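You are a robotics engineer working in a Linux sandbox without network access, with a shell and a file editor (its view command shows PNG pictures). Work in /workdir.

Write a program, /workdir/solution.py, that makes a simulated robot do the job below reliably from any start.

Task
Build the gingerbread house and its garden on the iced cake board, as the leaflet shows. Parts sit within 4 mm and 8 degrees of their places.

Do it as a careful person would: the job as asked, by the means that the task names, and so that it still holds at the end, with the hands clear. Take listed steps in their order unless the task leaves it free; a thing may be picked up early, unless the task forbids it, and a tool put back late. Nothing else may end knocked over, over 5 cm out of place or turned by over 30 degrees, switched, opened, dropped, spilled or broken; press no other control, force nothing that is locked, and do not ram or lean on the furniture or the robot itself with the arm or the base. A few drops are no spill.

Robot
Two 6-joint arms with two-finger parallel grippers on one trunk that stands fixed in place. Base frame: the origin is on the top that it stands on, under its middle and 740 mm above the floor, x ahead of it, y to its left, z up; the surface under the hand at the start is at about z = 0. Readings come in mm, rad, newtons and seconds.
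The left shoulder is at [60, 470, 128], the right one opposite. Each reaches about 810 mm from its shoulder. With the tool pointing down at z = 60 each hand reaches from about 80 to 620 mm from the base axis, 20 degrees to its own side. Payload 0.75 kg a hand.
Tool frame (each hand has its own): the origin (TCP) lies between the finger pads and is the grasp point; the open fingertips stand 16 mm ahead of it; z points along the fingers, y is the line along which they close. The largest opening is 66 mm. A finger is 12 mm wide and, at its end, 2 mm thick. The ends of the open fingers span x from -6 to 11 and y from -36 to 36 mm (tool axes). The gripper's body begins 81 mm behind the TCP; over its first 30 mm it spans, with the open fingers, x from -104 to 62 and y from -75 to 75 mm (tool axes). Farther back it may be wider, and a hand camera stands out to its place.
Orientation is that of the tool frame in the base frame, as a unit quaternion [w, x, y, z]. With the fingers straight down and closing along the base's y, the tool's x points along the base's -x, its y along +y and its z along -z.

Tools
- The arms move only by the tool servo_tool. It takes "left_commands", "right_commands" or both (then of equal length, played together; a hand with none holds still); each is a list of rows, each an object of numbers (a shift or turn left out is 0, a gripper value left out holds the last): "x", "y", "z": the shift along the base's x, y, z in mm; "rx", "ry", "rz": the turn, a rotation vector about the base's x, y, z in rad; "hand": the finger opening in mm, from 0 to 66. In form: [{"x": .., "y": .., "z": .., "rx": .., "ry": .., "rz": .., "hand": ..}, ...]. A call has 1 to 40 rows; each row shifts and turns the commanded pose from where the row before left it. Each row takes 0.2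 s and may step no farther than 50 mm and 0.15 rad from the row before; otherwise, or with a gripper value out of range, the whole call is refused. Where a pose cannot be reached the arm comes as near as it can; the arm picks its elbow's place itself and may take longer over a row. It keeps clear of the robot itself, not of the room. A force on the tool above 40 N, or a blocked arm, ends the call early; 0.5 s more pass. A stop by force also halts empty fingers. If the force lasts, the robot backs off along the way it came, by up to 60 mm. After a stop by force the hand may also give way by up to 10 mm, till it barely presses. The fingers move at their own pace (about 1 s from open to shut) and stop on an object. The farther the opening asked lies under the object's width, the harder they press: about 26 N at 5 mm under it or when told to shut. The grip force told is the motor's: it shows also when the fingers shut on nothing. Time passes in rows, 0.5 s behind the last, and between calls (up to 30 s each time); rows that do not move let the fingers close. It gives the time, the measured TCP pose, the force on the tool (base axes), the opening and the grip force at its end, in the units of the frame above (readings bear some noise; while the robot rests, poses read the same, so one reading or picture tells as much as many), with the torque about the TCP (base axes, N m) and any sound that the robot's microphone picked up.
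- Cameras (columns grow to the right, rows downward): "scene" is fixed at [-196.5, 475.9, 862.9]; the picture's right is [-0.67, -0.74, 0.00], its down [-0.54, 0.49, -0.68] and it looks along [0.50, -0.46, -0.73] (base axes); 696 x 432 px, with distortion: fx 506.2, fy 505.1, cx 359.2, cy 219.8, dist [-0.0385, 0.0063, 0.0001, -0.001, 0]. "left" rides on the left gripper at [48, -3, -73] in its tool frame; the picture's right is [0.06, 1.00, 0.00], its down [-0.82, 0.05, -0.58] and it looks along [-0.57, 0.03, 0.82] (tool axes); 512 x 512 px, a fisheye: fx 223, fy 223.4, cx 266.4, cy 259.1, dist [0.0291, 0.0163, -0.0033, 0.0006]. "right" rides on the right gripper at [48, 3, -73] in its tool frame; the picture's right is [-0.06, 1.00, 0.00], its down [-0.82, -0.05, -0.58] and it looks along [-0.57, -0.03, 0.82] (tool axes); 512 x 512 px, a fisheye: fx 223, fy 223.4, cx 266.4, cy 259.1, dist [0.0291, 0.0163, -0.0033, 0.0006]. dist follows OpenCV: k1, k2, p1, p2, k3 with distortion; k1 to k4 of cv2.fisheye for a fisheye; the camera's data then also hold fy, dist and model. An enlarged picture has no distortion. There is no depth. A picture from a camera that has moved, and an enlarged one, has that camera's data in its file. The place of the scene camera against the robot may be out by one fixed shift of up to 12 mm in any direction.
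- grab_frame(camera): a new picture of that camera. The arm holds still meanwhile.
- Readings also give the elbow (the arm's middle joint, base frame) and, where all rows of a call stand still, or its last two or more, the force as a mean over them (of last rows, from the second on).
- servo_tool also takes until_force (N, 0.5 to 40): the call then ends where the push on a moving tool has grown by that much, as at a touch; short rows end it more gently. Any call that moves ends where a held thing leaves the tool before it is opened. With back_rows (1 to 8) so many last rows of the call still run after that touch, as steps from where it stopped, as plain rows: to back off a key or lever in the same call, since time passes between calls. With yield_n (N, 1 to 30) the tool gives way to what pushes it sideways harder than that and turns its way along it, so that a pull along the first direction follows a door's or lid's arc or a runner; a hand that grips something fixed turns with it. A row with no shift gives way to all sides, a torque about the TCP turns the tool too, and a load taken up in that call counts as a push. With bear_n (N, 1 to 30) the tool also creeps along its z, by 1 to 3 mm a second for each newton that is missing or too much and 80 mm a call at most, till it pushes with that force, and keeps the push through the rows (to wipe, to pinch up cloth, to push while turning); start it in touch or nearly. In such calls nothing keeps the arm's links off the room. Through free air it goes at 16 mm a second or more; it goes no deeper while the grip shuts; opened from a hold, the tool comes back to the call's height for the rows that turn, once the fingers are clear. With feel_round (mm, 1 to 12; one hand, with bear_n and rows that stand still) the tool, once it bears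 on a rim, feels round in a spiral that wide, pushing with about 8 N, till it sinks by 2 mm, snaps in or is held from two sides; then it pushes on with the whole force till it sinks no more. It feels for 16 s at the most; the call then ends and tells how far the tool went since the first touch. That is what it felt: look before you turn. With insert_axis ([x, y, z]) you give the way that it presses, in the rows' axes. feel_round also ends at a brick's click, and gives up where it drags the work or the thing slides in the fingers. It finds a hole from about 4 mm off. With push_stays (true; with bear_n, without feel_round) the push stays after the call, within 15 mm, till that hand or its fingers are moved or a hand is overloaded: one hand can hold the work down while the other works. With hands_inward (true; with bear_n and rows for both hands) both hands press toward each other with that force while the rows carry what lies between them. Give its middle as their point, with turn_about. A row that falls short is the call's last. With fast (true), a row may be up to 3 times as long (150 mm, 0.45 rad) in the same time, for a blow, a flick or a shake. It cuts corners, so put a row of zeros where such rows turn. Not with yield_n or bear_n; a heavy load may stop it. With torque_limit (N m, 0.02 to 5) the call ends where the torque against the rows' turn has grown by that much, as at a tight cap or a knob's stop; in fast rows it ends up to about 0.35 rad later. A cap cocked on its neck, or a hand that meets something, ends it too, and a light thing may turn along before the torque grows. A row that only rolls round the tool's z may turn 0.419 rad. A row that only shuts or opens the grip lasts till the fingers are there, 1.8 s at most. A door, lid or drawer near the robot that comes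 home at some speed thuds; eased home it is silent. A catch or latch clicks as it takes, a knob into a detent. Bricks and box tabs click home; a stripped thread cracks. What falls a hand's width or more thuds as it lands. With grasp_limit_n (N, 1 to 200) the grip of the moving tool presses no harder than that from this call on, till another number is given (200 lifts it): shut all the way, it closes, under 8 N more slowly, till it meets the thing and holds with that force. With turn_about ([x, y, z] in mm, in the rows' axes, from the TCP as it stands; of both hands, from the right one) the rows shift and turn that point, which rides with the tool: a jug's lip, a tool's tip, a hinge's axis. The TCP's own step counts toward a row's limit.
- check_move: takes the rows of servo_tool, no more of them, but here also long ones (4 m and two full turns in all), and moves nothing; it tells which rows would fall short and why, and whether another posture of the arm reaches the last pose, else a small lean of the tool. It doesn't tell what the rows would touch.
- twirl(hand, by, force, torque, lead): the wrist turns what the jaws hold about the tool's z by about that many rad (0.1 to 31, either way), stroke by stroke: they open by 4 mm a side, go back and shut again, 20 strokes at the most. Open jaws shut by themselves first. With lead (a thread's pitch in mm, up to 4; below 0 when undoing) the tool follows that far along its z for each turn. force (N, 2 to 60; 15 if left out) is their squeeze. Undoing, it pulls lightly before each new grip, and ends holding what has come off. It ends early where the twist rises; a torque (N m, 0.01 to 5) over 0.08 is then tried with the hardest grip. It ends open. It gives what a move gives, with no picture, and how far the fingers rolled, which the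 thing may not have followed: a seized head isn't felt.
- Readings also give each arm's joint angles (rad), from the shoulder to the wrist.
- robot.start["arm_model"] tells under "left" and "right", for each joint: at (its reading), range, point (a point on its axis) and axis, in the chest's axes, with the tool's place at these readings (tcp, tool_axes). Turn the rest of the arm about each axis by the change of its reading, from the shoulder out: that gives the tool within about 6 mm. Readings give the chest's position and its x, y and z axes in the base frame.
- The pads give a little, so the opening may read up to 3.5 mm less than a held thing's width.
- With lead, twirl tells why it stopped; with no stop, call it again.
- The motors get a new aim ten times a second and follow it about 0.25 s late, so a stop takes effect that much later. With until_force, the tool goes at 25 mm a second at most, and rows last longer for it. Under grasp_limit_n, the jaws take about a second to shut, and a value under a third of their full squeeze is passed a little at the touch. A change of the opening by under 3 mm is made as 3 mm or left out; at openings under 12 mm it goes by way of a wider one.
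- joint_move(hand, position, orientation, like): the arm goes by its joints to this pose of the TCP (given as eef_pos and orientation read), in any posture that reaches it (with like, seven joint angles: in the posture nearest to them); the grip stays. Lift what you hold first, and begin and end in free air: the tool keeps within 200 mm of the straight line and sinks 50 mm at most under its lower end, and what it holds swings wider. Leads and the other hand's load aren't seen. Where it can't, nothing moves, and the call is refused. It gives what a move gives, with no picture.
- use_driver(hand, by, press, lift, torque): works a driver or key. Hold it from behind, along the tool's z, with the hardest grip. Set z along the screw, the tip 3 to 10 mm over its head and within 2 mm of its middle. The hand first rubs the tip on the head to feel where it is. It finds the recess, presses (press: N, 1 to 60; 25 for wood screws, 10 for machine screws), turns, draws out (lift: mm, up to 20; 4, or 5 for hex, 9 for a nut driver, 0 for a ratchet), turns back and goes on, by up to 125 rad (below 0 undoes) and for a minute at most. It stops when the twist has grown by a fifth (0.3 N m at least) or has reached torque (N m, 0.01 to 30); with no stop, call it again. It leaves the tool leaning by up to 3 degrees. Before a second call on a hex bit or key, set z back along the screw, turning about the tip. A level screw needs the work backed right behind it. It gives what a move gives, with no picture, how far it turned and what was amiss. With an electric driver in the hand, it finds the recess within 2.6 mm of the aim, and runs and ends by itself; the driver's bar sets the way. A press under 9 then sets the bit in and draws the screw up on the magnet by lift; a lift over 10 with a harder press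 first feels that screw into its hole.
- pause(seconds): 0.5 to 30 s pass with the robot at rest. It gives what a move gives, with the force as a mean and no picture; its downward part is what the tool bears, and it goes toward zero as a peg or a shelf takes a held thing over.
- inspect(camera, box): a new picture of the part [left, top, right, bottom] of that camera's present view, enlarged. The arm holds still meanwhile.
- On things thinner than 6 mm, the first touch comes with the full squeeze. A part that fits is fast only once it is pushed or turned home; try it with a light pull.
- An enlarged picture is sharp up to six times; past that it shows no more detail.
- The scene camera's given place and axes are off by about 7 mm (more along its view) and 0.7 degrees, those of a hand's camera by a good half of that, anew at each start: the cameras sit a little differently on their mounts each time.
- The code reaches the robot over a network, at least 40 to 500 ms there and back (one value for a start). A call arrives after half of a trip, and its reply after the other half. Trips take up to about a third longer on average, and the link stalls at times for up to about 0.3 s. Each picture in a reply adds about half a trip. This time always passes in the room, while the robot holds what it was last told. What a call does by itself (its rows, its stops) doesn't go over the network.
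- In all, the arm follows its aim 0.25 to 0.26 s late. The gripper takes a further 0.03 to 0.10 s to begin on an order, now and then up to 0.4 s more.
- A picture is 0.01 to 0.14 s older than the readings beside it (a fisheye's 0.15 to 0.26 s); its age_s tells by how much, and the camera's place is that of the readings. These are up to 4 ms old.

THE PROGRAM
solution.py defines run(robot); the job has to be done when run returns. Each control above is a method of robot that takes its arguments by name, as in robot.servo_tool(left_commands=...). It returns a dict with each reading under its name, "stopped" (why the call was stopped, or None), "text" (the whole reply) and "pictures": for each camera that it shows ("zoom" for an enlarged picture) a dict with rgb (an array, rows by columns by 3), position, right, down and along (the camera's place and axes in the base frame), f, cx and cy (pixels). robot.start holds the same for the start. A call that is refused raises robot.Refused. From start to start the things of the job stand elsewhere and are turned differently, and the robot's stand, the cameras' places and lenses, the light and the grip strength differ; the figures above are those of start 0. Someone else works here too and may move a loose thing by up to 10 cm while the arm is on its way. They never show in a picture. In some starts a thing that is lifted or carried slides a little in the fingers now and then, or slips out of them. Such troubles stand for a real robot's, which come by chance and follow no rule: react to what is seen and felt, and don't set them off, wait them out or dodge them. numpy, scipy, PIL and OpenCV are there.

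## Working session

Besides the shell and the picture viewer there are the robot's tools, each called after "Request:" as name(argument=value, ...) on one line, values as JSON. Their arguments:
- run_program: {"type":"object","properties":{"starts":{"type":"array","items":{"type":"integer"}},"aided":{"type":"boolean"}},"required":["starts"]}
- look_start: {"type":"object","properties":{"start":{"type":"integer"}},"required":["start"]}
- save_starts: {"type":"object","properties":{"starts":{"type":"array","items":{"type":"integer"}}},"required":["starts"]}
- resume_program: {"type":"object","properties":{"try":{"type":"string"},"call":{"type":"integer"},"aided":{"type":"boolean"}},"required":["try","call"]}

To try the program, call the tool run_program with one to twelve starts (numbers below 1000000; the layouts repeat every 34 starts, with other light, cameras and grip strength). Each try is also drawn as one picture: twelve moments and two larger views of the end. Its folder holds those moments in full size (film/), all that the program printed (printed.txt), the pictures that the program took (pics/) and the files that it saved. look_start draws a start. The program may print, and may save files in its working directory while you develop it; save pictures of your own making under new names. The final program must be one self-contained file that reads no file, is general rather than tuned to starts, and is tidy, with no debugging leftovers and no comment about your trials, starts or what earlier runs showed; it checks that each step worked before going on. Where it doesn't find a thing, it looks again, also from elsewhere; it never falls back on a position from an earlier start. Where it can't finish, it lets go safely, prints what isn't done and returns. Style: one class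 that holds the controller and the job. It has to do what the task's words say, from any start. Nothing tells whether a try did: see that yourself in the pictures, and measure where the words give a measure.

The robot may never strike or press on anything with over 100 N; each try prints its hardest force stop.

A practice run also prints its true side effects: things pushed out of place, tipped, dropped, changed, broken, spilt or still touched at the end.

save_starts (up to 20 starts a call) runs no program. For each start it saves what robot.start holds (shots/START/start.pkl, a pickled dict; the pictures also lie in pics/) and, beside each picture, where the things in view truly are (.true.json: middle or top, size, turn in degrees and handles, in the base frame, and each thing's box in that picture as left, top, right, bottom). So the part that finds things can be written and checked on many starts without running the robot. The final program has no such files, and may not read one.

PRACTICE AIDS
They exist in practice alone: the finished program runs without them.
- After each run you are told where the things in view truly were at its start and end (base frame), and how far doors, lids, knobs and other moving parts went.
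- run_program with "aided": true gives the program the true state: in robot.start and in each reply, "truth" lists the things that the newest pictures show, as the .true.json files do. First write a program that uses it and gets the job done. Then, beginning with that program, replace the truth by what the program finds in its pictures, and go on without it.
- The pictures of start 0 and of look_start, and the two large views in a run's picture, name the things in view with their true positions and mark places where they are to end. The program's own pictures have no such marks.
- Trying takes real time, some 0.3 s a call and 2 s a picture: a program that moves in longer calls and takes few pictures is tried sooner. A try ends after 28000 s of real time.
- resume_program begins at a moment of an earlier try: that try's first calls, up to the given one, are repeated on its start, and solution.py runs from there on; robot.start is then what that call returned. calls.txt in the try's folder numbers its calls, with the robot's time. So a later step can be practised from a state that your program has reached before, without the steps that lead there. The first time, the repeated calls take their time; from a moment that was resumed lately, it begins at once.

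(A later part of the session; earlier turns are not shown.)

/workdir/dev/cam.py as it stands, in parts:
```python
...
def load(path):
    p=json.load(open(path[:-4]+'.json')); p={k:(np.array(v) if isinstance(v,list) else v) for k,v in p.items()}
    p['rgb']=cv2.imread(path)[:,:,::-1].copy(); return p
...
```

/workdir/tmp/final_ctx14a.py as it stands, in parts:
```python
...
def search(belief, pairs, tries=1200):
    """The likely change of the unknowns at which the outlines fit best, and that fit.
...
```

Request:
run_program(starts=[28,29,30,31,32,33,59,55])

```text
start 28: the program ran to its end; ended at 2262 s after 1246 calls; force stops 0; side effects: none; picture: runs/033_start28/film.png
truly, at the start (base frame, mm): iced cake board middle [307.0, 19.0, 15.0], turned -95.0 degrees; doorway gable middle [426.0, 401.0, 64.0], turned -89.0 degrees; gingerbread wall middle [361.0, 400.0, 40.0], turned -89.0 degrees; gingerbread roof middle [229.0, 407.0, 22.0], turned 27.0 degrees; window gable middle [428.0, 257.0, 64.0], turned -89.0 degrees; gingerbread wall middle [363.0, 256.0, 40.0], turned -89.0 degrees; gingerbread roof middle [129.0, 234.0, 18.0], turned -178.0 degrees; split-top tree biscuit middle [355.0, -204.0, 41.0], turned -88.0 degrees; pointed tree biscuit middle [420.0, -202.0, 46.0], turned -88.0 degrees; gingerbread fence middle [281.0, -210.0, 27.0], turned -88.0 degrees; candy cane middle [363.0, -396.0, 46.0], turned -88.0 degrees; split-top tree biscuit middle [359.0, -294.0, 41.0], turned -88.0 degrees; pointed tree biscuit middle [424.0, -292.0, 46.0], turned -88.0 degrees; gingerbread fence middle [284.0, -305.0, 27.0], turned -88.0 degrees; candy cane middle [428.0, -393.0, 46.0], turned -88.0 degrees; chocolate door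 biscuit middle [210.0, -210.0, 32.0], turned -88.0 degrees
truly, at the end (base frame, mm): iced cake board middle [307.0, 19.0, 15.0], turned -95.0 degrees; doorway gable middle [313.0, 19.0, 68.0], turned 85.0 degrees; gingerbread wall middle [349.0, -25.0, 44.0], turned -5.0 degrees; gingerbread roof middle [357.0, 55.0, 99.0], turned 175.0 degrees; window gable middle [392.0, 12.0, 68.0], turned -95.0 degrees; gingerbread wall middle [355.0, 55.0, 44.0], turned -5.0 degrees; gingerbread roof middle [349.0, -24.0, 100.0], turned -5.0 degrees; split-top tree biscuit middle [367.0, 116.0, 45.0], turned -5.0 degrees; pointed tree biscuit middle [349.0, -86.0, 50.0], turned 85.0 degrees; gingerbread fence middle [203.0, -52.0, 31.0], turned -95.0 degrees; candy cane middle [206.0, -11.0, 50.0], turned -96.0 degrees; split-top tree biscuit middle [349.0, -87.0, 45.0], turned 175.0 degrees; pointed tree biscuit middle [367.0, 115.0, 50.0], turned 85.0 degrees; gingerbread fence middle [217.0, 107.0, 31.0], turned 85.0 degrees; candy cane middle [213.0, 66.0, 50.0], turned 85.0 degrees; chocolate door biscuit middle [284.0, 42.0, 36.0], turned -5.0 degrees
The house and its garden are built.

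start 29: the program ran to its end; ended at 2782 s after 1355 calls; force stops 0; side effects: none; picture: runs/033_start29/film.png
truly, at the start (base frame, mm): iced cake board middle [310.0, 10.0, 15.0], turned -90.0 degrees; doorway gable middle [436.0, 379.0, 64.0], turned -92.0 degrees; gingerbread wall middle [371.0, 381.0, 40.0], turned -92.0 degrees; gingerbread roof middle [256.0, 384.0, 22.0], turned -92.0 degrees; window gable middle [432.0, 235.0, 64.0], turned -92.0 degrees; gingerbread wall middle [367.0, 237.0, 40.0], turned -92.0 degrees; gingerbread roof middle [136.0, 294.0, 18.0], turned 107.0 degrees; split-top tree biscuit middle [360.0, -205.0, 41.0], turned -90.0 degrees; pointed tree biscuit middle [425.0, -205.0, 46.0], turned -90.0 degrees; gingerbread fence middle [285.0, -208.0, 27.0], turned -90.0 degrees; candy cane middle [360.0, -397.0, 46.0], turned -90.0 degrees; split-top tree biscuit middle [360.0, -295.0, 41.0], turned -90.0 degrees; pointed tree biscuit middle [425.0, -295.0, 46.0], turned -90.0 degrees; gingerbread fence middle [285.0, -303.0, 27.0], turned -90.0 degrees; candy cane middle [425.0, -397.0, 46.0], turned -90.0 degrees; chocolate door biscuit middle [215.0, -205.0, 32.0], turned -90.0 degrees
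truly, at the end (base frame, mm): iced cake board middle [311.0, 10.0, 15.0], turned -90.0 degrees; doorway gable middle [316.0, 11.0, 68.0], turned 90.0 degrees; gingerbread wall middle [356.0, -29.0, 44.0], turned -180.0 degrees; gingerbread roof middle [357.0, -29.0, 100.0], turned 0.0 degrees; window gable middle [396.0, 11.0, 68.0], turned -90.0 degrees; gingerbread wall middle [356.0, 51.0, 44.0], turned 180.0 degrees; gingerbread roof middle [357.0, 51.0, 100.0], turned 180.0 degrees; split-top tree biscuit middle [361.0, 112.0, 45.0], turned 0.0 degrees; pointed tree biscuit middle [362.0, 111.0, 50.0], turned -90.0 degrees; gingerbread fence middle [213.0, -69.0, 31.0], turned -90.0 degrees; candy cane middle [212.0, -28.0, 50.0], turned -92.0 degrees; split-top tree biscuit middle [361.0, -91.0, 45.0], turned 0.0 degrees; pointed tree biscuit middle [362.0, -91.0, 50.0], turned 90.0 degrees; gingerbread fence middle [213.0, 91.0, 31.0], turned 90.0 degrees; candy cane middle [213.0, 49.0, 50.0], turned 89.0 degrees; chocolate door biscuit middle [285.0, 31.0, 36.0], turned 0.0 degrees
The house and its garden are built.

start 30: the program ran to its end; ended at 2233 s after 1198 calls; force stops 0; side effects: none; picture: runs/033_start30/film.png
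truly, at the start (base frame, mm): iced cake board middle [307.0, 16.0, 15.0], turned -87.0 degrees; doorway gable middle [427.0, 404.0, 64.0], turned -91.0 degrees; gingerbread wall middle [362.0, 406.0, 40.0], turned -91.0 degrees; gingerbread roof middle [247.0, 408.0, 22.0], turned -91.0 degrees; window gable middle [424.0, 260.0, 64.0], turned -91.0 degrees; gingerbread wall middle [359.0, 262.0, 40.0], turned -91.0 degrees; gingerbread roof middle [220.0, 248.0, 22.0], turned 42.0 degrees; split-top tree biscuit middle [360.0, -205.0, 41.0], turned -90.0 degrees; pointed tree biscuit middle [425.0, -205.0, 46.0], turned -90.0 degrees; gingerbread fence middle [285.0, -208.0, 27.0], turned -90.0 degrees; candy cane middle [360.0, -397.0, 46.0], turned -90.0 degrees; split-top tree biscuit middle [360.0, -295.0, 41.0], turned -90.0 degrees; pointed tree biscuit middle [425.0, -295.0, 46.0], turned -90.0 degrees; gingerbread fence middle [285.0, -303.0, 27.0], turned -90.0 degrees; candy cane middle [425.0, -397.0, 46.0], turned -90.0 degrees; chocolate door biscuit middle [215.0, -205.0, 32.0], turned -90.0 degrees
truly, at the end (base frame, mm): iced cake board middle [307.0, 16.0, 15.0], turned -87.0 degrees; doorway gable middle [313.0, 16.0, 68.0], turned 93.0 degrees; gingerbread wall middle [351.0, 58.0, 44.0], turned -177.0 degrees; gingerbread roof middle [355.0, -21.0, 100.0], turned 3.0 degrees; window gable middle [392.0, 20.0, 68.0], turned -87.0 degrees; gingerbread wall middle [355.0, -21.0, 44.0], turned 3.0 degrees; gingerbread roof middle [351.0, 58.0, 100.0], turned -177.0 degrees; split-top tree biscuit middle [352.0, 120.0, 45.0], turned 3.0 degrees; pointed tree biscuit middle [364.0, -82.0, 50.0], turned 93.0 degrees; gingerbread fence middle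 [213.0, -68.0, 31.0], turned 93.0 degrees; candy cane middle [211.0, -28.0, 50.0], turned -89.0 degrees; split-top tree biscuit middle [363.0, -83.0, 45.0], turned 3.0 degrees; pointed tree biscuit middle [353.0, 120.0, 50.0], turned 93.0 degrees; gingerbread fence middle [205.0, 92.0, 31.0], turned 93.0 degrees; candy cane middle [207.0, 50.0, 50.0], turned 94.0 degrees; chocolate door biscuit middle [281.0, 36.0, 36.0], turned 3.0 degrees
The house and its garden are built.

start 31: the program ran to its end; ended at 2509 s after 1254 calls; force stops 0; side effects: house roof0 broken; picture: runs/033_start31/film.png
truly, at the start (base frame, mm): iced cake board middle [323.0, 12.0, 15.0], turned -93.0 degrees; doorway gable middle [425.0, 392.0, 64.0], turned -90.0 degrees; gingerbread wall middle [360.0, 392.0, 40.0], turned -90.0 degrees; gingerbread roof middle [224.0, 402.0, 22.0], turned 99.0 degrees; window gable middle [425.0, 248.0, 64.0], turned -90.0 degrees; gingerbread wall middle [360.0, 248.0, 40.0], turned -90.0 degrees; gingerbread roof middle [153.0, 262.0, 20.0], turned -27.0 degrees; split-top tree biscuit middle [360.0, -204.0, 41.0], turned -90.0 degrees; pointed tree biscuit middle [425.0, -205.0, 46.0], turned -90.0 degrees; gingerbread fence middle [285.0, -207.0, 27.0], turned -90.0 degrees; candy cane middle [358.0, -396.0, 46.0], turned -90.0 degrees; split-top tree biscuit middle [359.0, -294.0, 41.0], turned -90.0 degrees; pointed tree biscuit middle [424.0, -295.0, 46.0], turned -90.0 degrees; gingerbread fence middle [284.0, -302.0, 27.0], turned -90.0 degrees; candy cane middle [423.0, -396.0, 46.0], turned -90.0 degrees; chocolate door biscuit middle [215.0, -203.0, 32.0], turned -90.0 degrees
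truly, at the end (base frame, mm): iced cake board middle [319.0, -4.0, 15.0], turned -94.0 degrees; doorway gable middle [322.0, -4.0, 68.0], turned 86.0 degrees; gingerbread wall middle [361.0, -45.0, 44.0], turned -4.0 degrees; gingerbread roof middle [366.0, 23.0, 109.0], turned 176.0 degrees; window gable middle [404.0, -10.0, 68.0], turned 86.0 degrees; gingerbread wall middle [366.0, 33.0, 44.0], turned 176.0 degrees; gingerbread roof middle [360.0, -46.0, 100.0], turned -4.0 degrees; split-top tree biscuit middle [360.0, -204.0, 41.0], turned -90.0 degrees; pointed tree biscuit middle [425.0, -205.0, 46.0], turned -90.0 degrees; gingerbread fence middle [285.0, -207.0, 27.0], turned -90.0 degrees; candy cane middle [358.0, -396.0, 46.0], turned -90.0 degrees; split-top tree biscuit middle [359.0, -294.0, 41.0], turned -90.0 degrees; pointed tree biscuit middle [424.0, -295.0, 46.0], turned -90.0 degrees; gingerbread fence middle [284.0, -302.0, 27.0], turned -90.0 degrees; candy cane middle [423.0, -396.0, 46.0], turned -90.0 degrees; chocolate door biscuit middle [296.0, 18.0, 36.0], turned -4.0 degrees
roof: a move was stopped: stopped in row 1 (left hand): the held thing left the tool; the commanded pose is now the measured one
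roof: the fingers do not get round the roof
roof: a move was stopped: stopped in row 3 (left hand): the held thing left the tool; the commanded pose is now the measured one
roof: a part has slipped out of the fingers
roof: a move was stopped: stopped in row 3 (left hand): the held thing left the tool; the commanded pose is now the measured one
roof: a move was stopped: stopped in row 2 (left hand): the held thing left the tool; the commanded pose is now the measured one
roof: the roof is not to be made out in the hand
roof: a part has slipped out of the fingers
Not in place: roof, chimney, split-top tree, split-top tree, pointed tree, pointed tree, fence, fence, lollipop, cane, cane.

start 32: the program ran to its end; ended at 2362 s after 1256 calls; force stops 0; side effects: none; picture: runs/033_start32/film.png
truly, at the start (base frame, mm): iced cake board middle [326.0, -44.0, 15.0], turned -90.0 degrees; doorway gable middle [435.0, 342.0, 64.0], turned -92.0 degrees; gingerbread wall middle [370.0, 344.0, 40.0], turned -92.0 degrees; gingerbread roof middle [232.0, 324.0, 22.0], turned 0.0 degrees; window gable middle [430.0, 198.0, 64.0], turned -92.0 degrees; gingerbread wall middle [365.0, 200.0, 40.0], turned -92.0 degrees; gingerbread roof middle [260.0, 185.0, 22.0], turned 73.0 degrees; split-top tree biscuit middle [360.0, -255.0, 41.0], turned -90.0 degrees; pointed tree biscuit middle [425.0, -255.0, 46.0], turned -90.0 degrees; gingerbread fence middle [285.0, -258.0, 27.0], turned -90.0 degrees; candy cane middle [360.0, -447.0, 46.0], turned -90.0 degrees; split-top tree biscuit middle [360.0, -345.0, 41.0], turned -90.0 degrees; pointed tree biscuit middle [425.0, -345.0, 46.0], turned -90.0 degrees; gingerbread fence middle [285.0,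 -353.0, 27.0], turned -90.0 degrees; candy cane middle [425.0, -447.0, 46.0], turned -90.0 degrees; chocolate door biscuit middle [215.0, -255.0, 32.0], turned -90.0 degrees
truly, at the end (base frame, mm): iced cake board middle [325.0, -44.0, 15.0], turned -89.0 degrees; doorway gable middle [330.0, -44.0, 68.0], turned -89.0 degrees; gingerbread wall middle [370.0, -83.0, 44.0], turned 1.0 degrees; gingerbread roof middle [370.0, -3.0, 100.0], turned -179.0 degrees; window gable middle [410.0, -43.0, 68.0], turned 91.0 degrees; gingerbread wall middle [370.0, -4.0, 44.0], turned 1.0 degrees; gingerbread roof middle [371.0, -83.0, 100.0], turned 1.0 degrees; split-top tree biscuit middle [374.0, 59.0, 45.0], turned -180.0 degrees; pointed tree biscuit middle [374.0, 59.0, 50.0], turned -90.0 degrees; gingerbread fence middle [228.0, -124.0, 31.0], turned -89.0 degrees; candy cane middle [227.0, -84.0, 50.0], turned -91.0 degrees; split-top tree biscuit middle [377.0, -145.0, 45.0], turned 1.0 degrees; pointed tree biscuit middle [377.0, -144.0, 50.0], turned -89.0 degrees; gingerbread fence middle [226.0, 35.0, 31.0], turned 91.0 degrees; candy cane middle [227.0, -6.0, 50.0], turned 90.0 degrees; chocolate door biscuit middle [300.0, -23.0, 36.0], turned 1.0 degrees
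The house and its garden are built.

start 33: the program ran to its end; ended at 2837 s after 1394 calls; force stops 0; side effects: none; picture: runs/033_start33/film.png
truly, at the start (base frame, mm): iced cake board middle [316.0, 3.0, 15.0], turned -88.0 degrees; doorway gable middle [426.0, 401.0, 64.0], turned -88.0 degrees; gingerbread wall middle [361.0, 399.0, 40.0], turned -88.0 degrees; gingerbread roof middle [231.0, 390.0, 22.0], turned -142.0 degrees; window gable middle [430.0, 257.0, 64.0], turned -88.0 degrees; gingerbread wall middle [365.0, 255.0, 40.0], turned -88.0 degrees; gingerbread roof middle [250.0, 252.0, 22.0], turned -88.0 degrees; split-top tree biscuit middle [360.0, -205.0, 41.0], turned -90.0 degrees; pointed tree biscuit middle [425.0, -205.0, 46.0], turned -90.0 degrees; gingerbread fence middle [285.0, -208.0, 27.0], turned -90.0 degrees; candy cane middle [360.0, -397.0, 46.0], turned -90.0 degrees; split-top tree biscuit middle [360.0, -295.0, 41.0], turned -90.0 degrees; pointed tree biscuit middle [425.0, -295.0, 46.0], turned -90.0 degrees; gingerbread fence middle [285.0, -303.0, 27.0], turned -90.0 degrees; candy cane middle [425.0, -397.0, 46.0], turned -90.0 degrees; chocolate door biscuit middle [215.0, -205.0, 32.0], turned -90.0 degrees
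truly, at the end (base frame, mm): iced cake board middle [317.0, 5.0, 15.0], turned -89.0 degrees; doorway gable middle [323.0, 5.0, 68.0], turned 92.0 degrees; gingerbread wall middle [361.0, 46.0, 44.0], turned -179.0 degrees; gingerbread roof middle [362.0, 46.0, 100.0], turned -178.0 degrees; window gable middle [402.0, 7.0, 68.0], turned -88.0 degrees; gingerbread wall middle [364.0, -33.0, 44.0], turned 2.0 degrees; gingerbread roof middle [364.0, -34.0, 100.0], turned 2.0 degrees; split-top tree biscuit middle [365.0, 107.0, 45.0], turned 1.0 degrees; pointed tree biscuit middle [370.0, -95.0, 50.0], turned 91.0 degrees; gingerbread fence middle [221.0, -76.0, 31.0], turned -89.0 degrees; candy cane middle [220.0, -36.0, 50.0], turned -90.0 degrees; split-top tree biscuit middle [370.0, -95.0, 45.0], turned 1.0 degrees; pointed tree biscuit middle [366.0, 107.0, 50.0], turned 93.0 degrees; gingerbread fence middle [218.0, 83.0, 31.0], turned -89.0 degrees; candy cane middle [219.0, 42.0, 50.0], turned 90.0 degrees; chocolate door biscuit middle [292.0, 26.0, 36.0], turned 1.0 degrees
fence: the right hand does not reach there
The house and its garden are built.

start 59: the program ran to its end; ended at 2371 s after 1269 calls; force stops 0; side effects: none; picture: runs/033_start59/film.png
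truly, at the start (base frame, mm): iced cake board middle [324.0, -46.0, 15.0], turned -93.0 degrees; doorway gable middle [434.0, 359.0, 64.0], turned -89.0 degrees; gingerbread wall middle [369.0, 358.0, 40.0], turned -89.0 degrees; gingerbread roof middle [238.0, 327.0, 22.0], turned 179.0 degrees; window gable middle [435.0, 215.0, 64.0], turned -89.0 degrees; gingerbread wall middle [370.0, 214.0, 40.0], turned -89.0 degrees; gingerbread roof middle [209.0, 210.0, 22.0], turned -87.0 degrees; split-top tree biscuit middle [360.0, -255.0, 41.0], turned -90.0 degrees; pointed tree biscuit middle [425.0, -255.0, 46.0], turned -90.0 degrees; gingerbread fence middle [285.0, -258.0, 27.0], turned -90.0 degrees; candy cane middle [360.0, -447.0, 46.0], turned -90.0 degrees; split-top tree biscuit middle [360.0, -345.0, 41.0], turned -90.0 degrees; pointed tree biscuit middle [425.0, -345.0, 46.0], turned -90.0 degrees; gingerbread fence middle [285.0, -353.0, 27.0], turned -90.0 degrees; candy cane middle [425.0, -447.0, 46.0], turned -90.0 degrees; chocolate door biscuit middle [215.0, -255.0, 32.0], turned -90.0 degrees
truly, at the end (base frame, mm): iced cake board middle [326.0, -46.0, 15.0], turned -93.0 degrees; doorway gable middle [331.0, -46.0, 68.0], turned 87.0 degrees; gingerbread wall middle [369.0, -88.0, 44.0], turned -3.0 degrees; gingerbread roof middle [374.0, -8.0, 100.0], turned 178.0 degrees; window gable middle [411.0, -49.0, 68.0], turned 88.0 degrees; gingerbread wall middle [373.0, -8.0, 44.0], turned 177.0 degrees; gingerbread roof middle [371.0, -87.0, 100.0], turned -2.0 degrees; split-top tree biscuit middle [371.0, -150.0, 45.0], turned 177.0 degrees; pointed tree biscuit middle [371.0, -149.0, 50.0], turned 87.0 degrees; gingerbread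 fence middle [224.0, -120.0, 31.0], turned 87.0 degrees; candy cane middle [226.0, -79.0, 50.0], turned -93.0 degrees; split-top tree biscuit middle [382.0, 53.0, 45.0], turned -3.0 degrees; pointed tree biscuit middle [382.0, 53.0, 50.0], turned 88.0 degrees; gingerbread fence middle [233.0, 40.0, 31.0], turned 87.0 degrees; candy cane middle [231.0, -2.0, 50.0], turned 86.0 degrees; chocolate door biscuit middle [302.0, -23.0, 36.0], turned -3.0 degrees
roof: the roof is not where it was
The house and its garden are built.

start 55: the program ran to its end; ended at 3080 s after 1417 calls; force stops 0; side effects: none; picture: runs/033_start55/film.png
truly, at the start (base frame, mm): iced cake board middle [310.0, 10.0, 15.0], turned -90.0 degrees; doorway gable middle [424.0, 382.0, 64.0], turned -90.0 degrees; gingerbread wall middle [359.0, 381.0, 40.0], turned -90.0 degrees; gingerbread roof middle [217.0, 381.0, 22.0], turned -138.0 degrees; window gable middle [425.0, 238.0, 64.0], turned -90.0 degrees; gingerbread wall middle [360.0, 237.0, 40.0], turned -90.0 degrees; gingerbread roof middle [273.0, 237.0, 22.0], turned 170.0 degrees; split-top tree biscuit middle [360.0, -205.0, 41.0], turned -90.0 degrees; pointed tree biscuit middle [425.0, -205.0, 46.0], turned -90.0 degrees; gingerbread fence middle [285.0, -208.0, 27.0], turned -90.0 degrees; candy cane middle [360.0, -397.0, 46.0], turned -90.0 degrees; split-top tree biscuit middle [360.0, -295.0, 41.0], turned -90.0 degrees; pointed tree biscuit middle [425.0, -295.0, 46.0], turned -90.0 degrees; gingerbread fence middle [285.0, -303.0, 27.0], turned -90.0 degrees; candy cane middle [425.0, -397.0, 46.0], turned -90.0 degrees; chocolate door biscuit middle [215.0, -205.0, 32.0], turned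 -90.0 degrees
truly, at the end (base frame, mm): iced cake board middle [302.0, 8.0, 15.0], turned -91.0 degrees; doorway gable middle [308.0, 8.0, 68.0], turned 90.0 degrees; gingerbread wall middle [347.0, -33.0, 44.0], turned 179.0 degrees; gingerbread roof middle [349.0, 48.0, 100.0], turned 179.0 degrees; window gable middle [387.0, 7.0, 68.0], turned 89.0 degrees; gingerbread wall middle [348.0, 47.0, 44.0], turned -1.0 degrees; gingerbread roof middle [347.0, -32.0, 99.0], turned -1.0 degrees; split-top tree biscuit middle [355.0, 108.0, 45.0], turned 179.0 degrees; pointed tree biscuit middle [355.0, 108.0, 50.0], turned -91.0 degrees; gingerbread fence middle [203.0, -70.0, 31.0], turned 89.0 degrees; candy cane middle [205.0, 48.0, 50.0], turned 89.0 degrees; split-top tree biscuit middle [351.0, -95.0, 45.0], turned 179.0 degrees; pointed tree biscuit middle [351.0, -94.0, 50.0], turned 89.0 degrees; gingerbread fence middle [206.0, 90.0, 31.0], turned 89.0 degrees; candy cane middle [203.0, -29.0, 50.0], turned -92.0 degrees; chocolate door biscuit middle [278.0, 29.0, 36.0], turned -1.0 degrees
wall: there is no room for the fingers as they hold the wall
roof: a part has slipped out of the fingers
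The house and its garden are built.
```

```bash
cd /workdir; cmp solution.py tmp/final_ctx14a.py; ls runs/033_start31 runs/033_start31/film; ls runs/033_start31/pics | wc -l; ls runs/033_start31/pics | tail -5; grep -v "servo_tool$\|inspect$\|grab_frame$" runs/033_start31/calls.txt | cut -c1-200 | head -40
```

```text
runs/033_start31:
calls.txt
film
film.png
pics
printed.txt
solution.py

runs/033_start31/film:
00_0s.png
01_59s.png
02_117s.png
03_209s.png
04_380s.png
05_613s.png
06_845s.png
07_1103s.png
08_1359s.png
09_1682s.png
10_2074s.png
11_2509s.png
574
984_left.png
985_zoom.json
985_zoom.png
990_zoom.json
990_zoom.png
1 1.2 s joint_move
3 4.6 s joint_move
750 1545.4 s joint_move
754 1552.8 s joint_move
866 1784.8 s joint_move
870 1791.8 s joint_move
976 2004.5 s joint_move
980 2011.0 s joint_move
1089 2192.4 s joint_move
1093 2198.9 s joint_move
```

View /workdir/runs/033_start31/film.png

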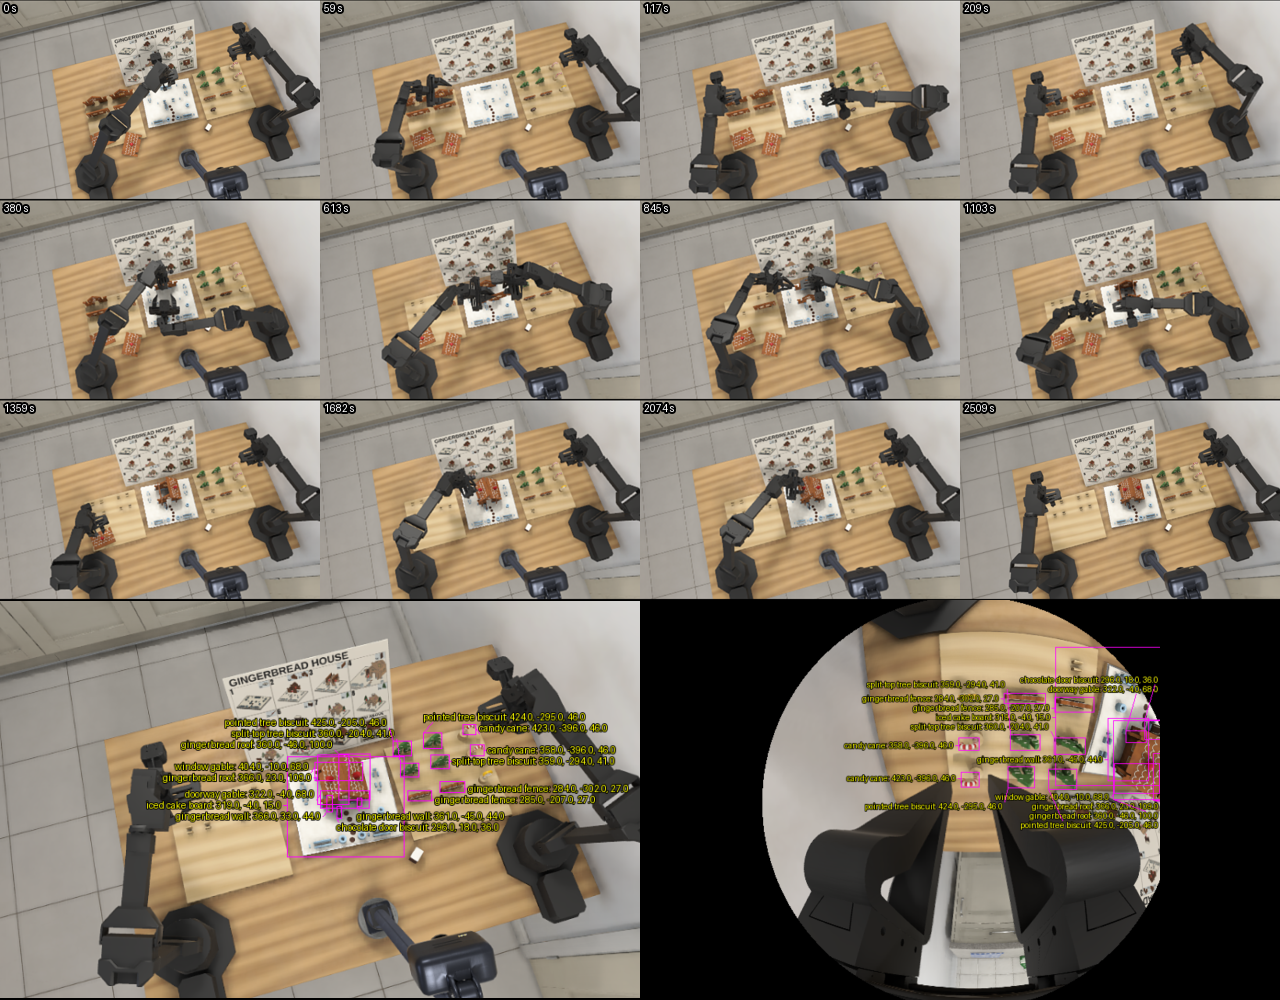

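```bash
cd /workdir; python3 - <<'E'
import glob,re,cv2,numpy as np,json
F=sorted((int(re.search(r'/(\d+)_',f[16:])[1]),f) for f in glob.glob('runs/033_start31/pics/*.png'))
T={int(l.split()[0]):float(l.split()[1]) for l in open('runs/033_start31/calls.txt') if l[0].isdigit()}
sel=[(n,f) for n,f in F if 640<n<800]
print([(n,int(T[n])) for n,f in sel])
print(json.load(open(sel[5][1][:-3]+'json')))
sel=[x for x in sel if x[0]<765][-40:]
tiles=[]
for n,f in sel:
    im=cv2.resize(cv2.imread(f),(240,240),interpolation=cv2.INTER_AREA); cv2.putText(im,str(n),(4,20),0,0.7,(0,255,0),2); tiles.append(im)
tiles+=[tiles[0]*0]*(-len(tiles)%8)
cv2.imwrite('tmp/s31a.png',np.vstack([np.hstack(tiles[k:k+8]) for k in range(0,len(tiles),8)]))
E
```

```text
[(643, 1399), (644, 1401), (645, 1401), (646, 1403), (649, 1408), (650, 1408), (667, 1430), (668, 1431), (672, 1437), (673, 1438), (677, 1444), (683, 1451), (695, 1467), (696, 1470), (697, 1471), (698, 1473), (699, 1475), (700, 1476), (701, 1477), (702, 1478), (705, 1482), (706, 1484), (707, 1485), (708, 1486), (709, 1488), (710, 1489), (737, 1526), (738, 1528), (739, 1529), (740, 1531), (741, 1532), (742, 1533), (750, 1545), (751, 1546), (773, 1615), (774, 1617), (775, 1619), (776, 1620), (777, 1620), (778, 1623), (787, 1645), (788, 1656)]
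{'position': [199.6, -82.8, 129.2], 'right': [-0.019, 0.8333, 0.5525], 'down': [0.0019, -0.5526, 0.8335], 'along': [0.9998, 0.0168, 0.009], 'f': 409.9, 'cx': 86.5, 'cy': 479.9, 'age_s': 0.217}
```

View /workdir/tmp/s31a.png

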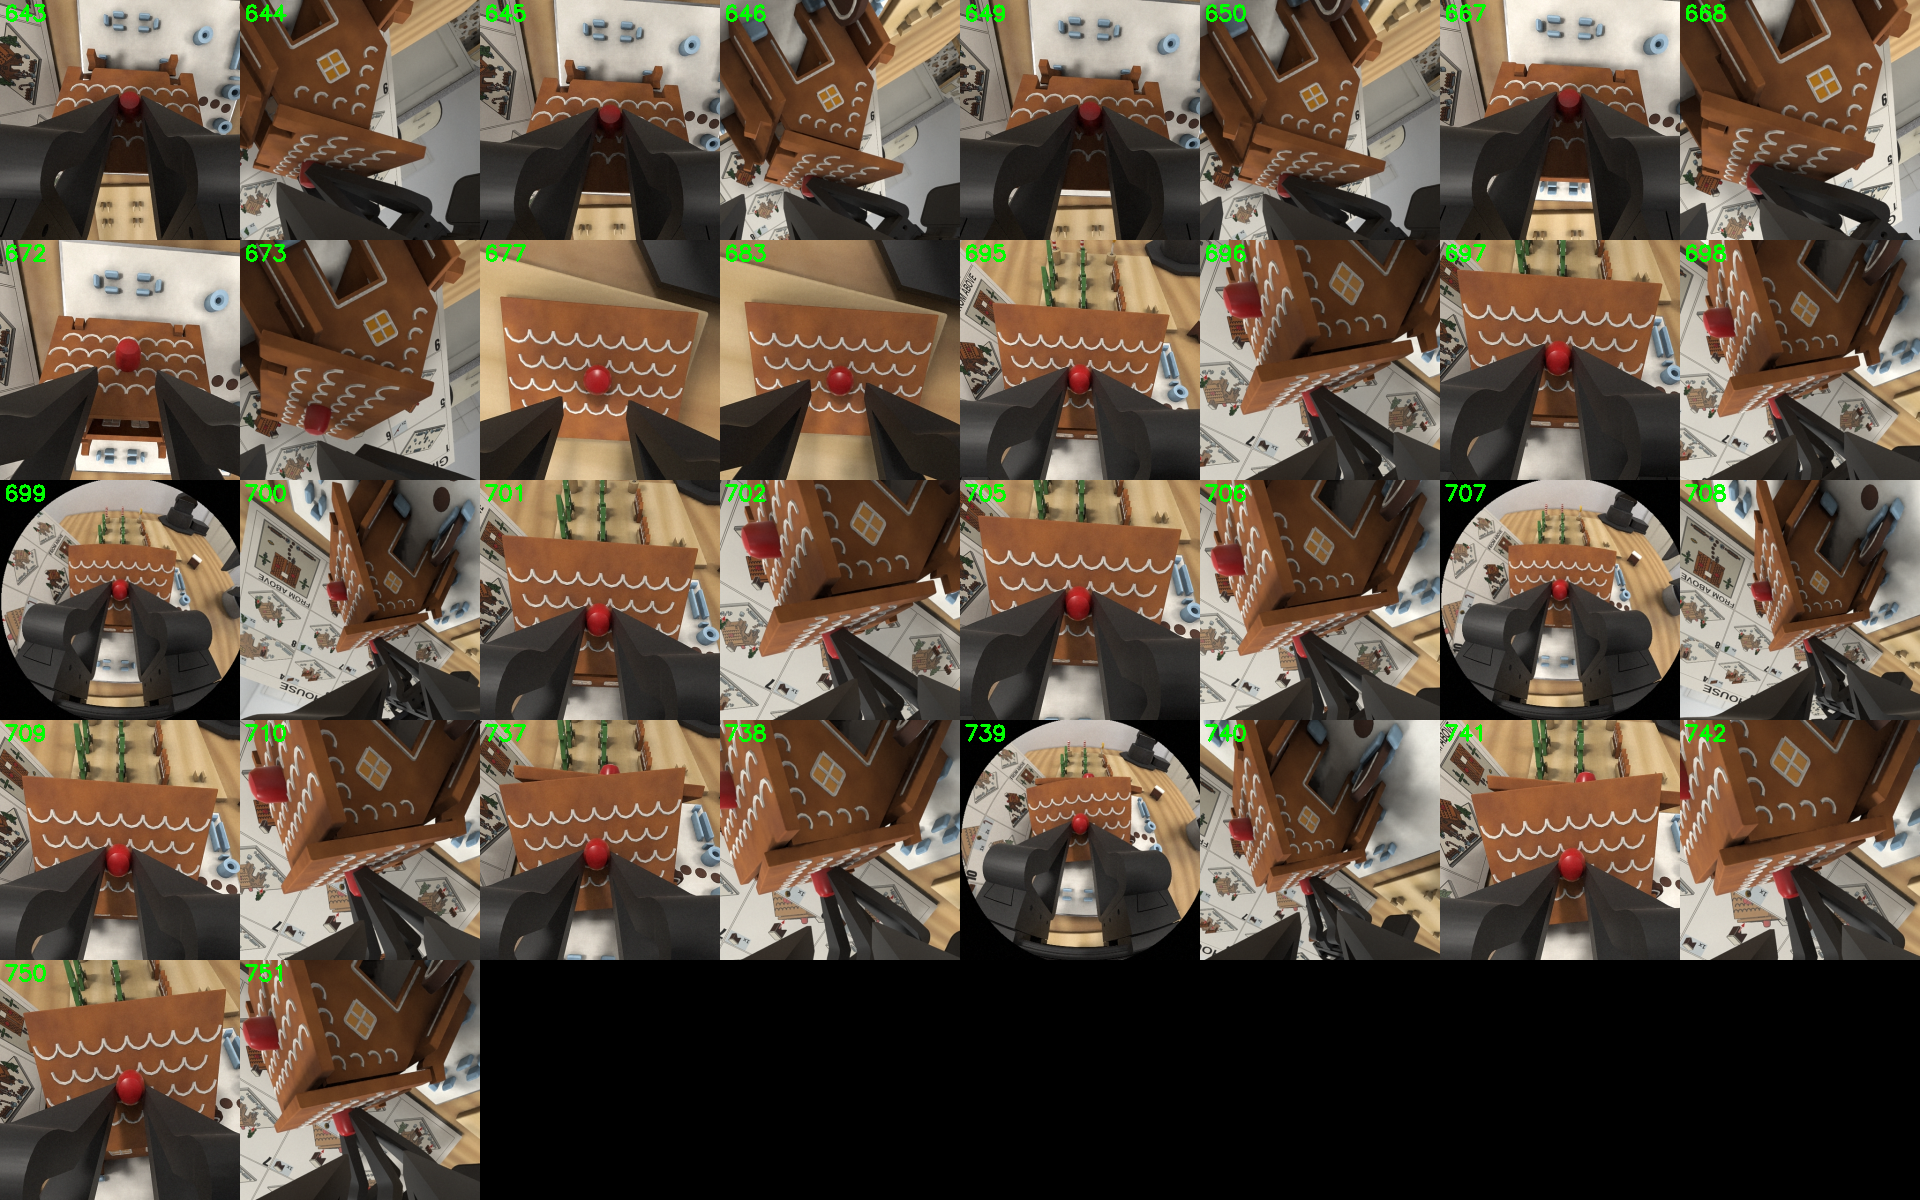

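```bash
cd /workdir; cat > dev/sheet.py <<'E'
"""sheet.py run out size cols n... : a contact sheet of a run's own pictures"""
import glob,re,cv2,numpy as np,sys
run,out,size,cols=sys.argv[1],sys.argv[2],int(sys.argv[3]),int(sys.argv[4])
F=sorted((int(f.split('/')[-1].split('_')[0]),f) for f in glob.glob('/workdir/runs/%s/pics/*.png'%run))
R=[[int(x) for x in a.split('-')] for a in sys.argv[5:]]; tiles=[]
for n,f in F:
    if any(r[0]<=n<=r[-1] for r in R):
        im=cv2.resize(cv2.imread(f),(size,size),interpolation=cv2.INTER_AREA); cv2.putText(im,str(n),(4,20),0,0.7,(0,255,0),2); tiles.append(im)
tiles+=[tiles[0]*0]*(-len(tiles)%cols)
cv2.imwrite(out,np.vstack([np.hstack(tiles[k:k+cols]) for k in range(0,len(tiles),cols)]))
E
python3 dev/sheet.py 033_start31 tmp/s31b.png 480 4 701 702 709 710 741 742 750 751; ls runs/033_start31/pics/*.png | sed 's/.*\///; s/_.*//' | sort -n | awk '$1>751' | tr '\n' ' '; python3 - <<'E'
import json,glob
for n in (695,697,701,705,709,737,741,750):
    d=json.load(open(glob.glob('/workdir/runs/033_start31/pics/%d_*.json'%n)[0])); print(n,d['position'],d['along'],d['right'])
E
awk '$1>=690 && $1<=756 {printf "%s:%s%s ", $1,$2,substr($4,1,1)}' runs/033_start31/calls.txt
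```

```text
773 774 775 776 777 778 787 788 816 817 818 819 820 821 828 829 830 835 848 849 850 851 852 853 859 860 861 866 889 890 891 892 897 898 935 936 937 938 939 940 946 947 948 952 973 974 975 976 977 978 983 984 985 990 1011 1012 1013 1014 1018 1019 1047 1048 1049 1050 1051 1052 1057 1058 1059 1064 1086 1087 1088 1089 1093 1094 1107 1108 1111 1112 1132 1133 1137 1138 1162 1163 1164 1165 1166 1167 1173 1174 1175 1180 1199 1200 1201 1202 1203 1204 1209 1210 1211 1212 1214 1215 1226 1227 1233 1234 1256 1257 1263 1264 1289 1290 1295 1296 1313 1314 695 [376.1, 80.1, 209.1] [-0.0512, -0.4122, -0.9097] [-0.9987, 0.0202, 0.047]
697 [376.1, 80.0, 209.1] [-0.0511, -0.4122, -0.9097] [-0.9987, 0.0202, 0.0469]
701 [376.2, 79.7, 208.8] [-0.0512, -0.4122, -0.9097] [-0.9987, 0.0201, 0.047]
705 [375.9, 86.1, 201.6] [-0.0565, -0.4088, -0.9109] [-0.9984, 0.0222, 0.052]
709 [375.9, 87.0, 200.3] [-0.0593, -0.4074, -0.9112] [-0.9982, 0.0219, 0.0551]
737 [378.8, 102.7, 182.0] [-0.0522, -0.4197, -0.9062] [-0.9986, 0.01, 0.0529]
741 [379.5, 102.6, 182.5] [-0.0486, -0.4198, -0.9063] [-0.9987, 0.0083, 0.0498]
750 [373.1, 94.1, 194.2] [-0.0221, -0.4292, -0.9029] [-0.9894, 0.1391, -0.042]
690:1462.7s 691:1464.0s 692:1465.5s 693:1466.8s 694:1467.2i 695:1467.7i 696:1470.6s 697:1471.8s 698:1473.5s 699:1475.0s 700:1476.3s 701:1477.6s 702:1478.8s 703:1480.1s 704:1481.4s 705:1482.7s 706:1484.0s 707:1485.4s 708:1486.9s 709:1488.4s 710:1489.7s 711:1491.2s 712:1492.7s 713:1494.1s 714:1495.6s 715:1497.1s 716:1498.4s 717:1498.8i 718:1499.3i 719:1500.9g 720:1501.5i 721:1503.6i 722:1504.1i 723:1507.0s 724:1508.7s 725:1510.4s 726:1512.0s 727:1513.5s 728:1514.9s 729:1516.2s 730:1516.6i 731:1517.2i 732:1519.8s 733:1521.1s 734:1522.9s 735:1524.4s 736:1525.7s 737:1526.9s 738:1528.2s 739:1529.5s 740:1531.0s 741:1532.5s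 742:1533.9s 743:1535.4s 744:1537.0s 745:1538.6s 746:1540.0s 747:1541.5s 748:1543.0s 749:1544.4s 750:1545.4j 751:1546.7s 752:1549.0s 753:1551.5s 754:1552.8j 755:1560.2s 756:1566.8s 
```

View /workdir/tmp/s31b.png

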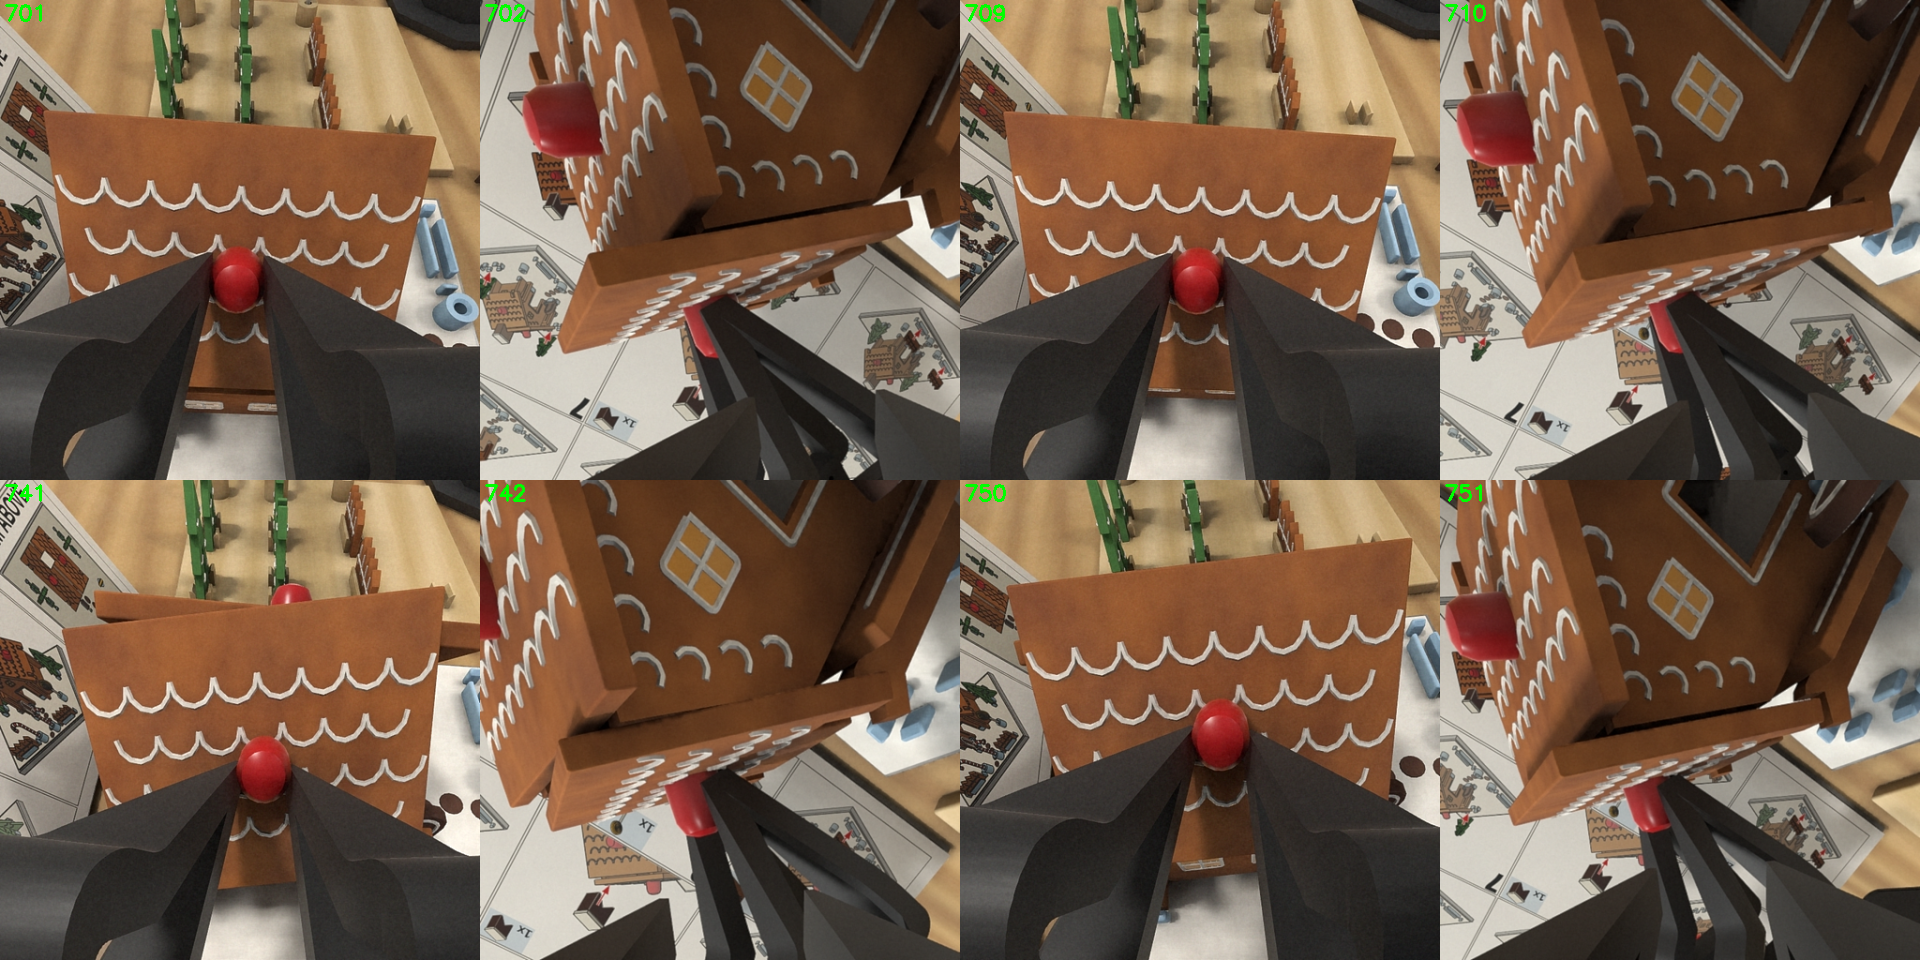

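```bash
cd /workdir; python3 dev/sheet.py 033_start31 tmp/s31c.png 400 5 773 774 788 820 821 830 835 891 892 898 948 952 1059 1064 1088 1089 1107 1108 1313 1314
```

```text
(no output)
```

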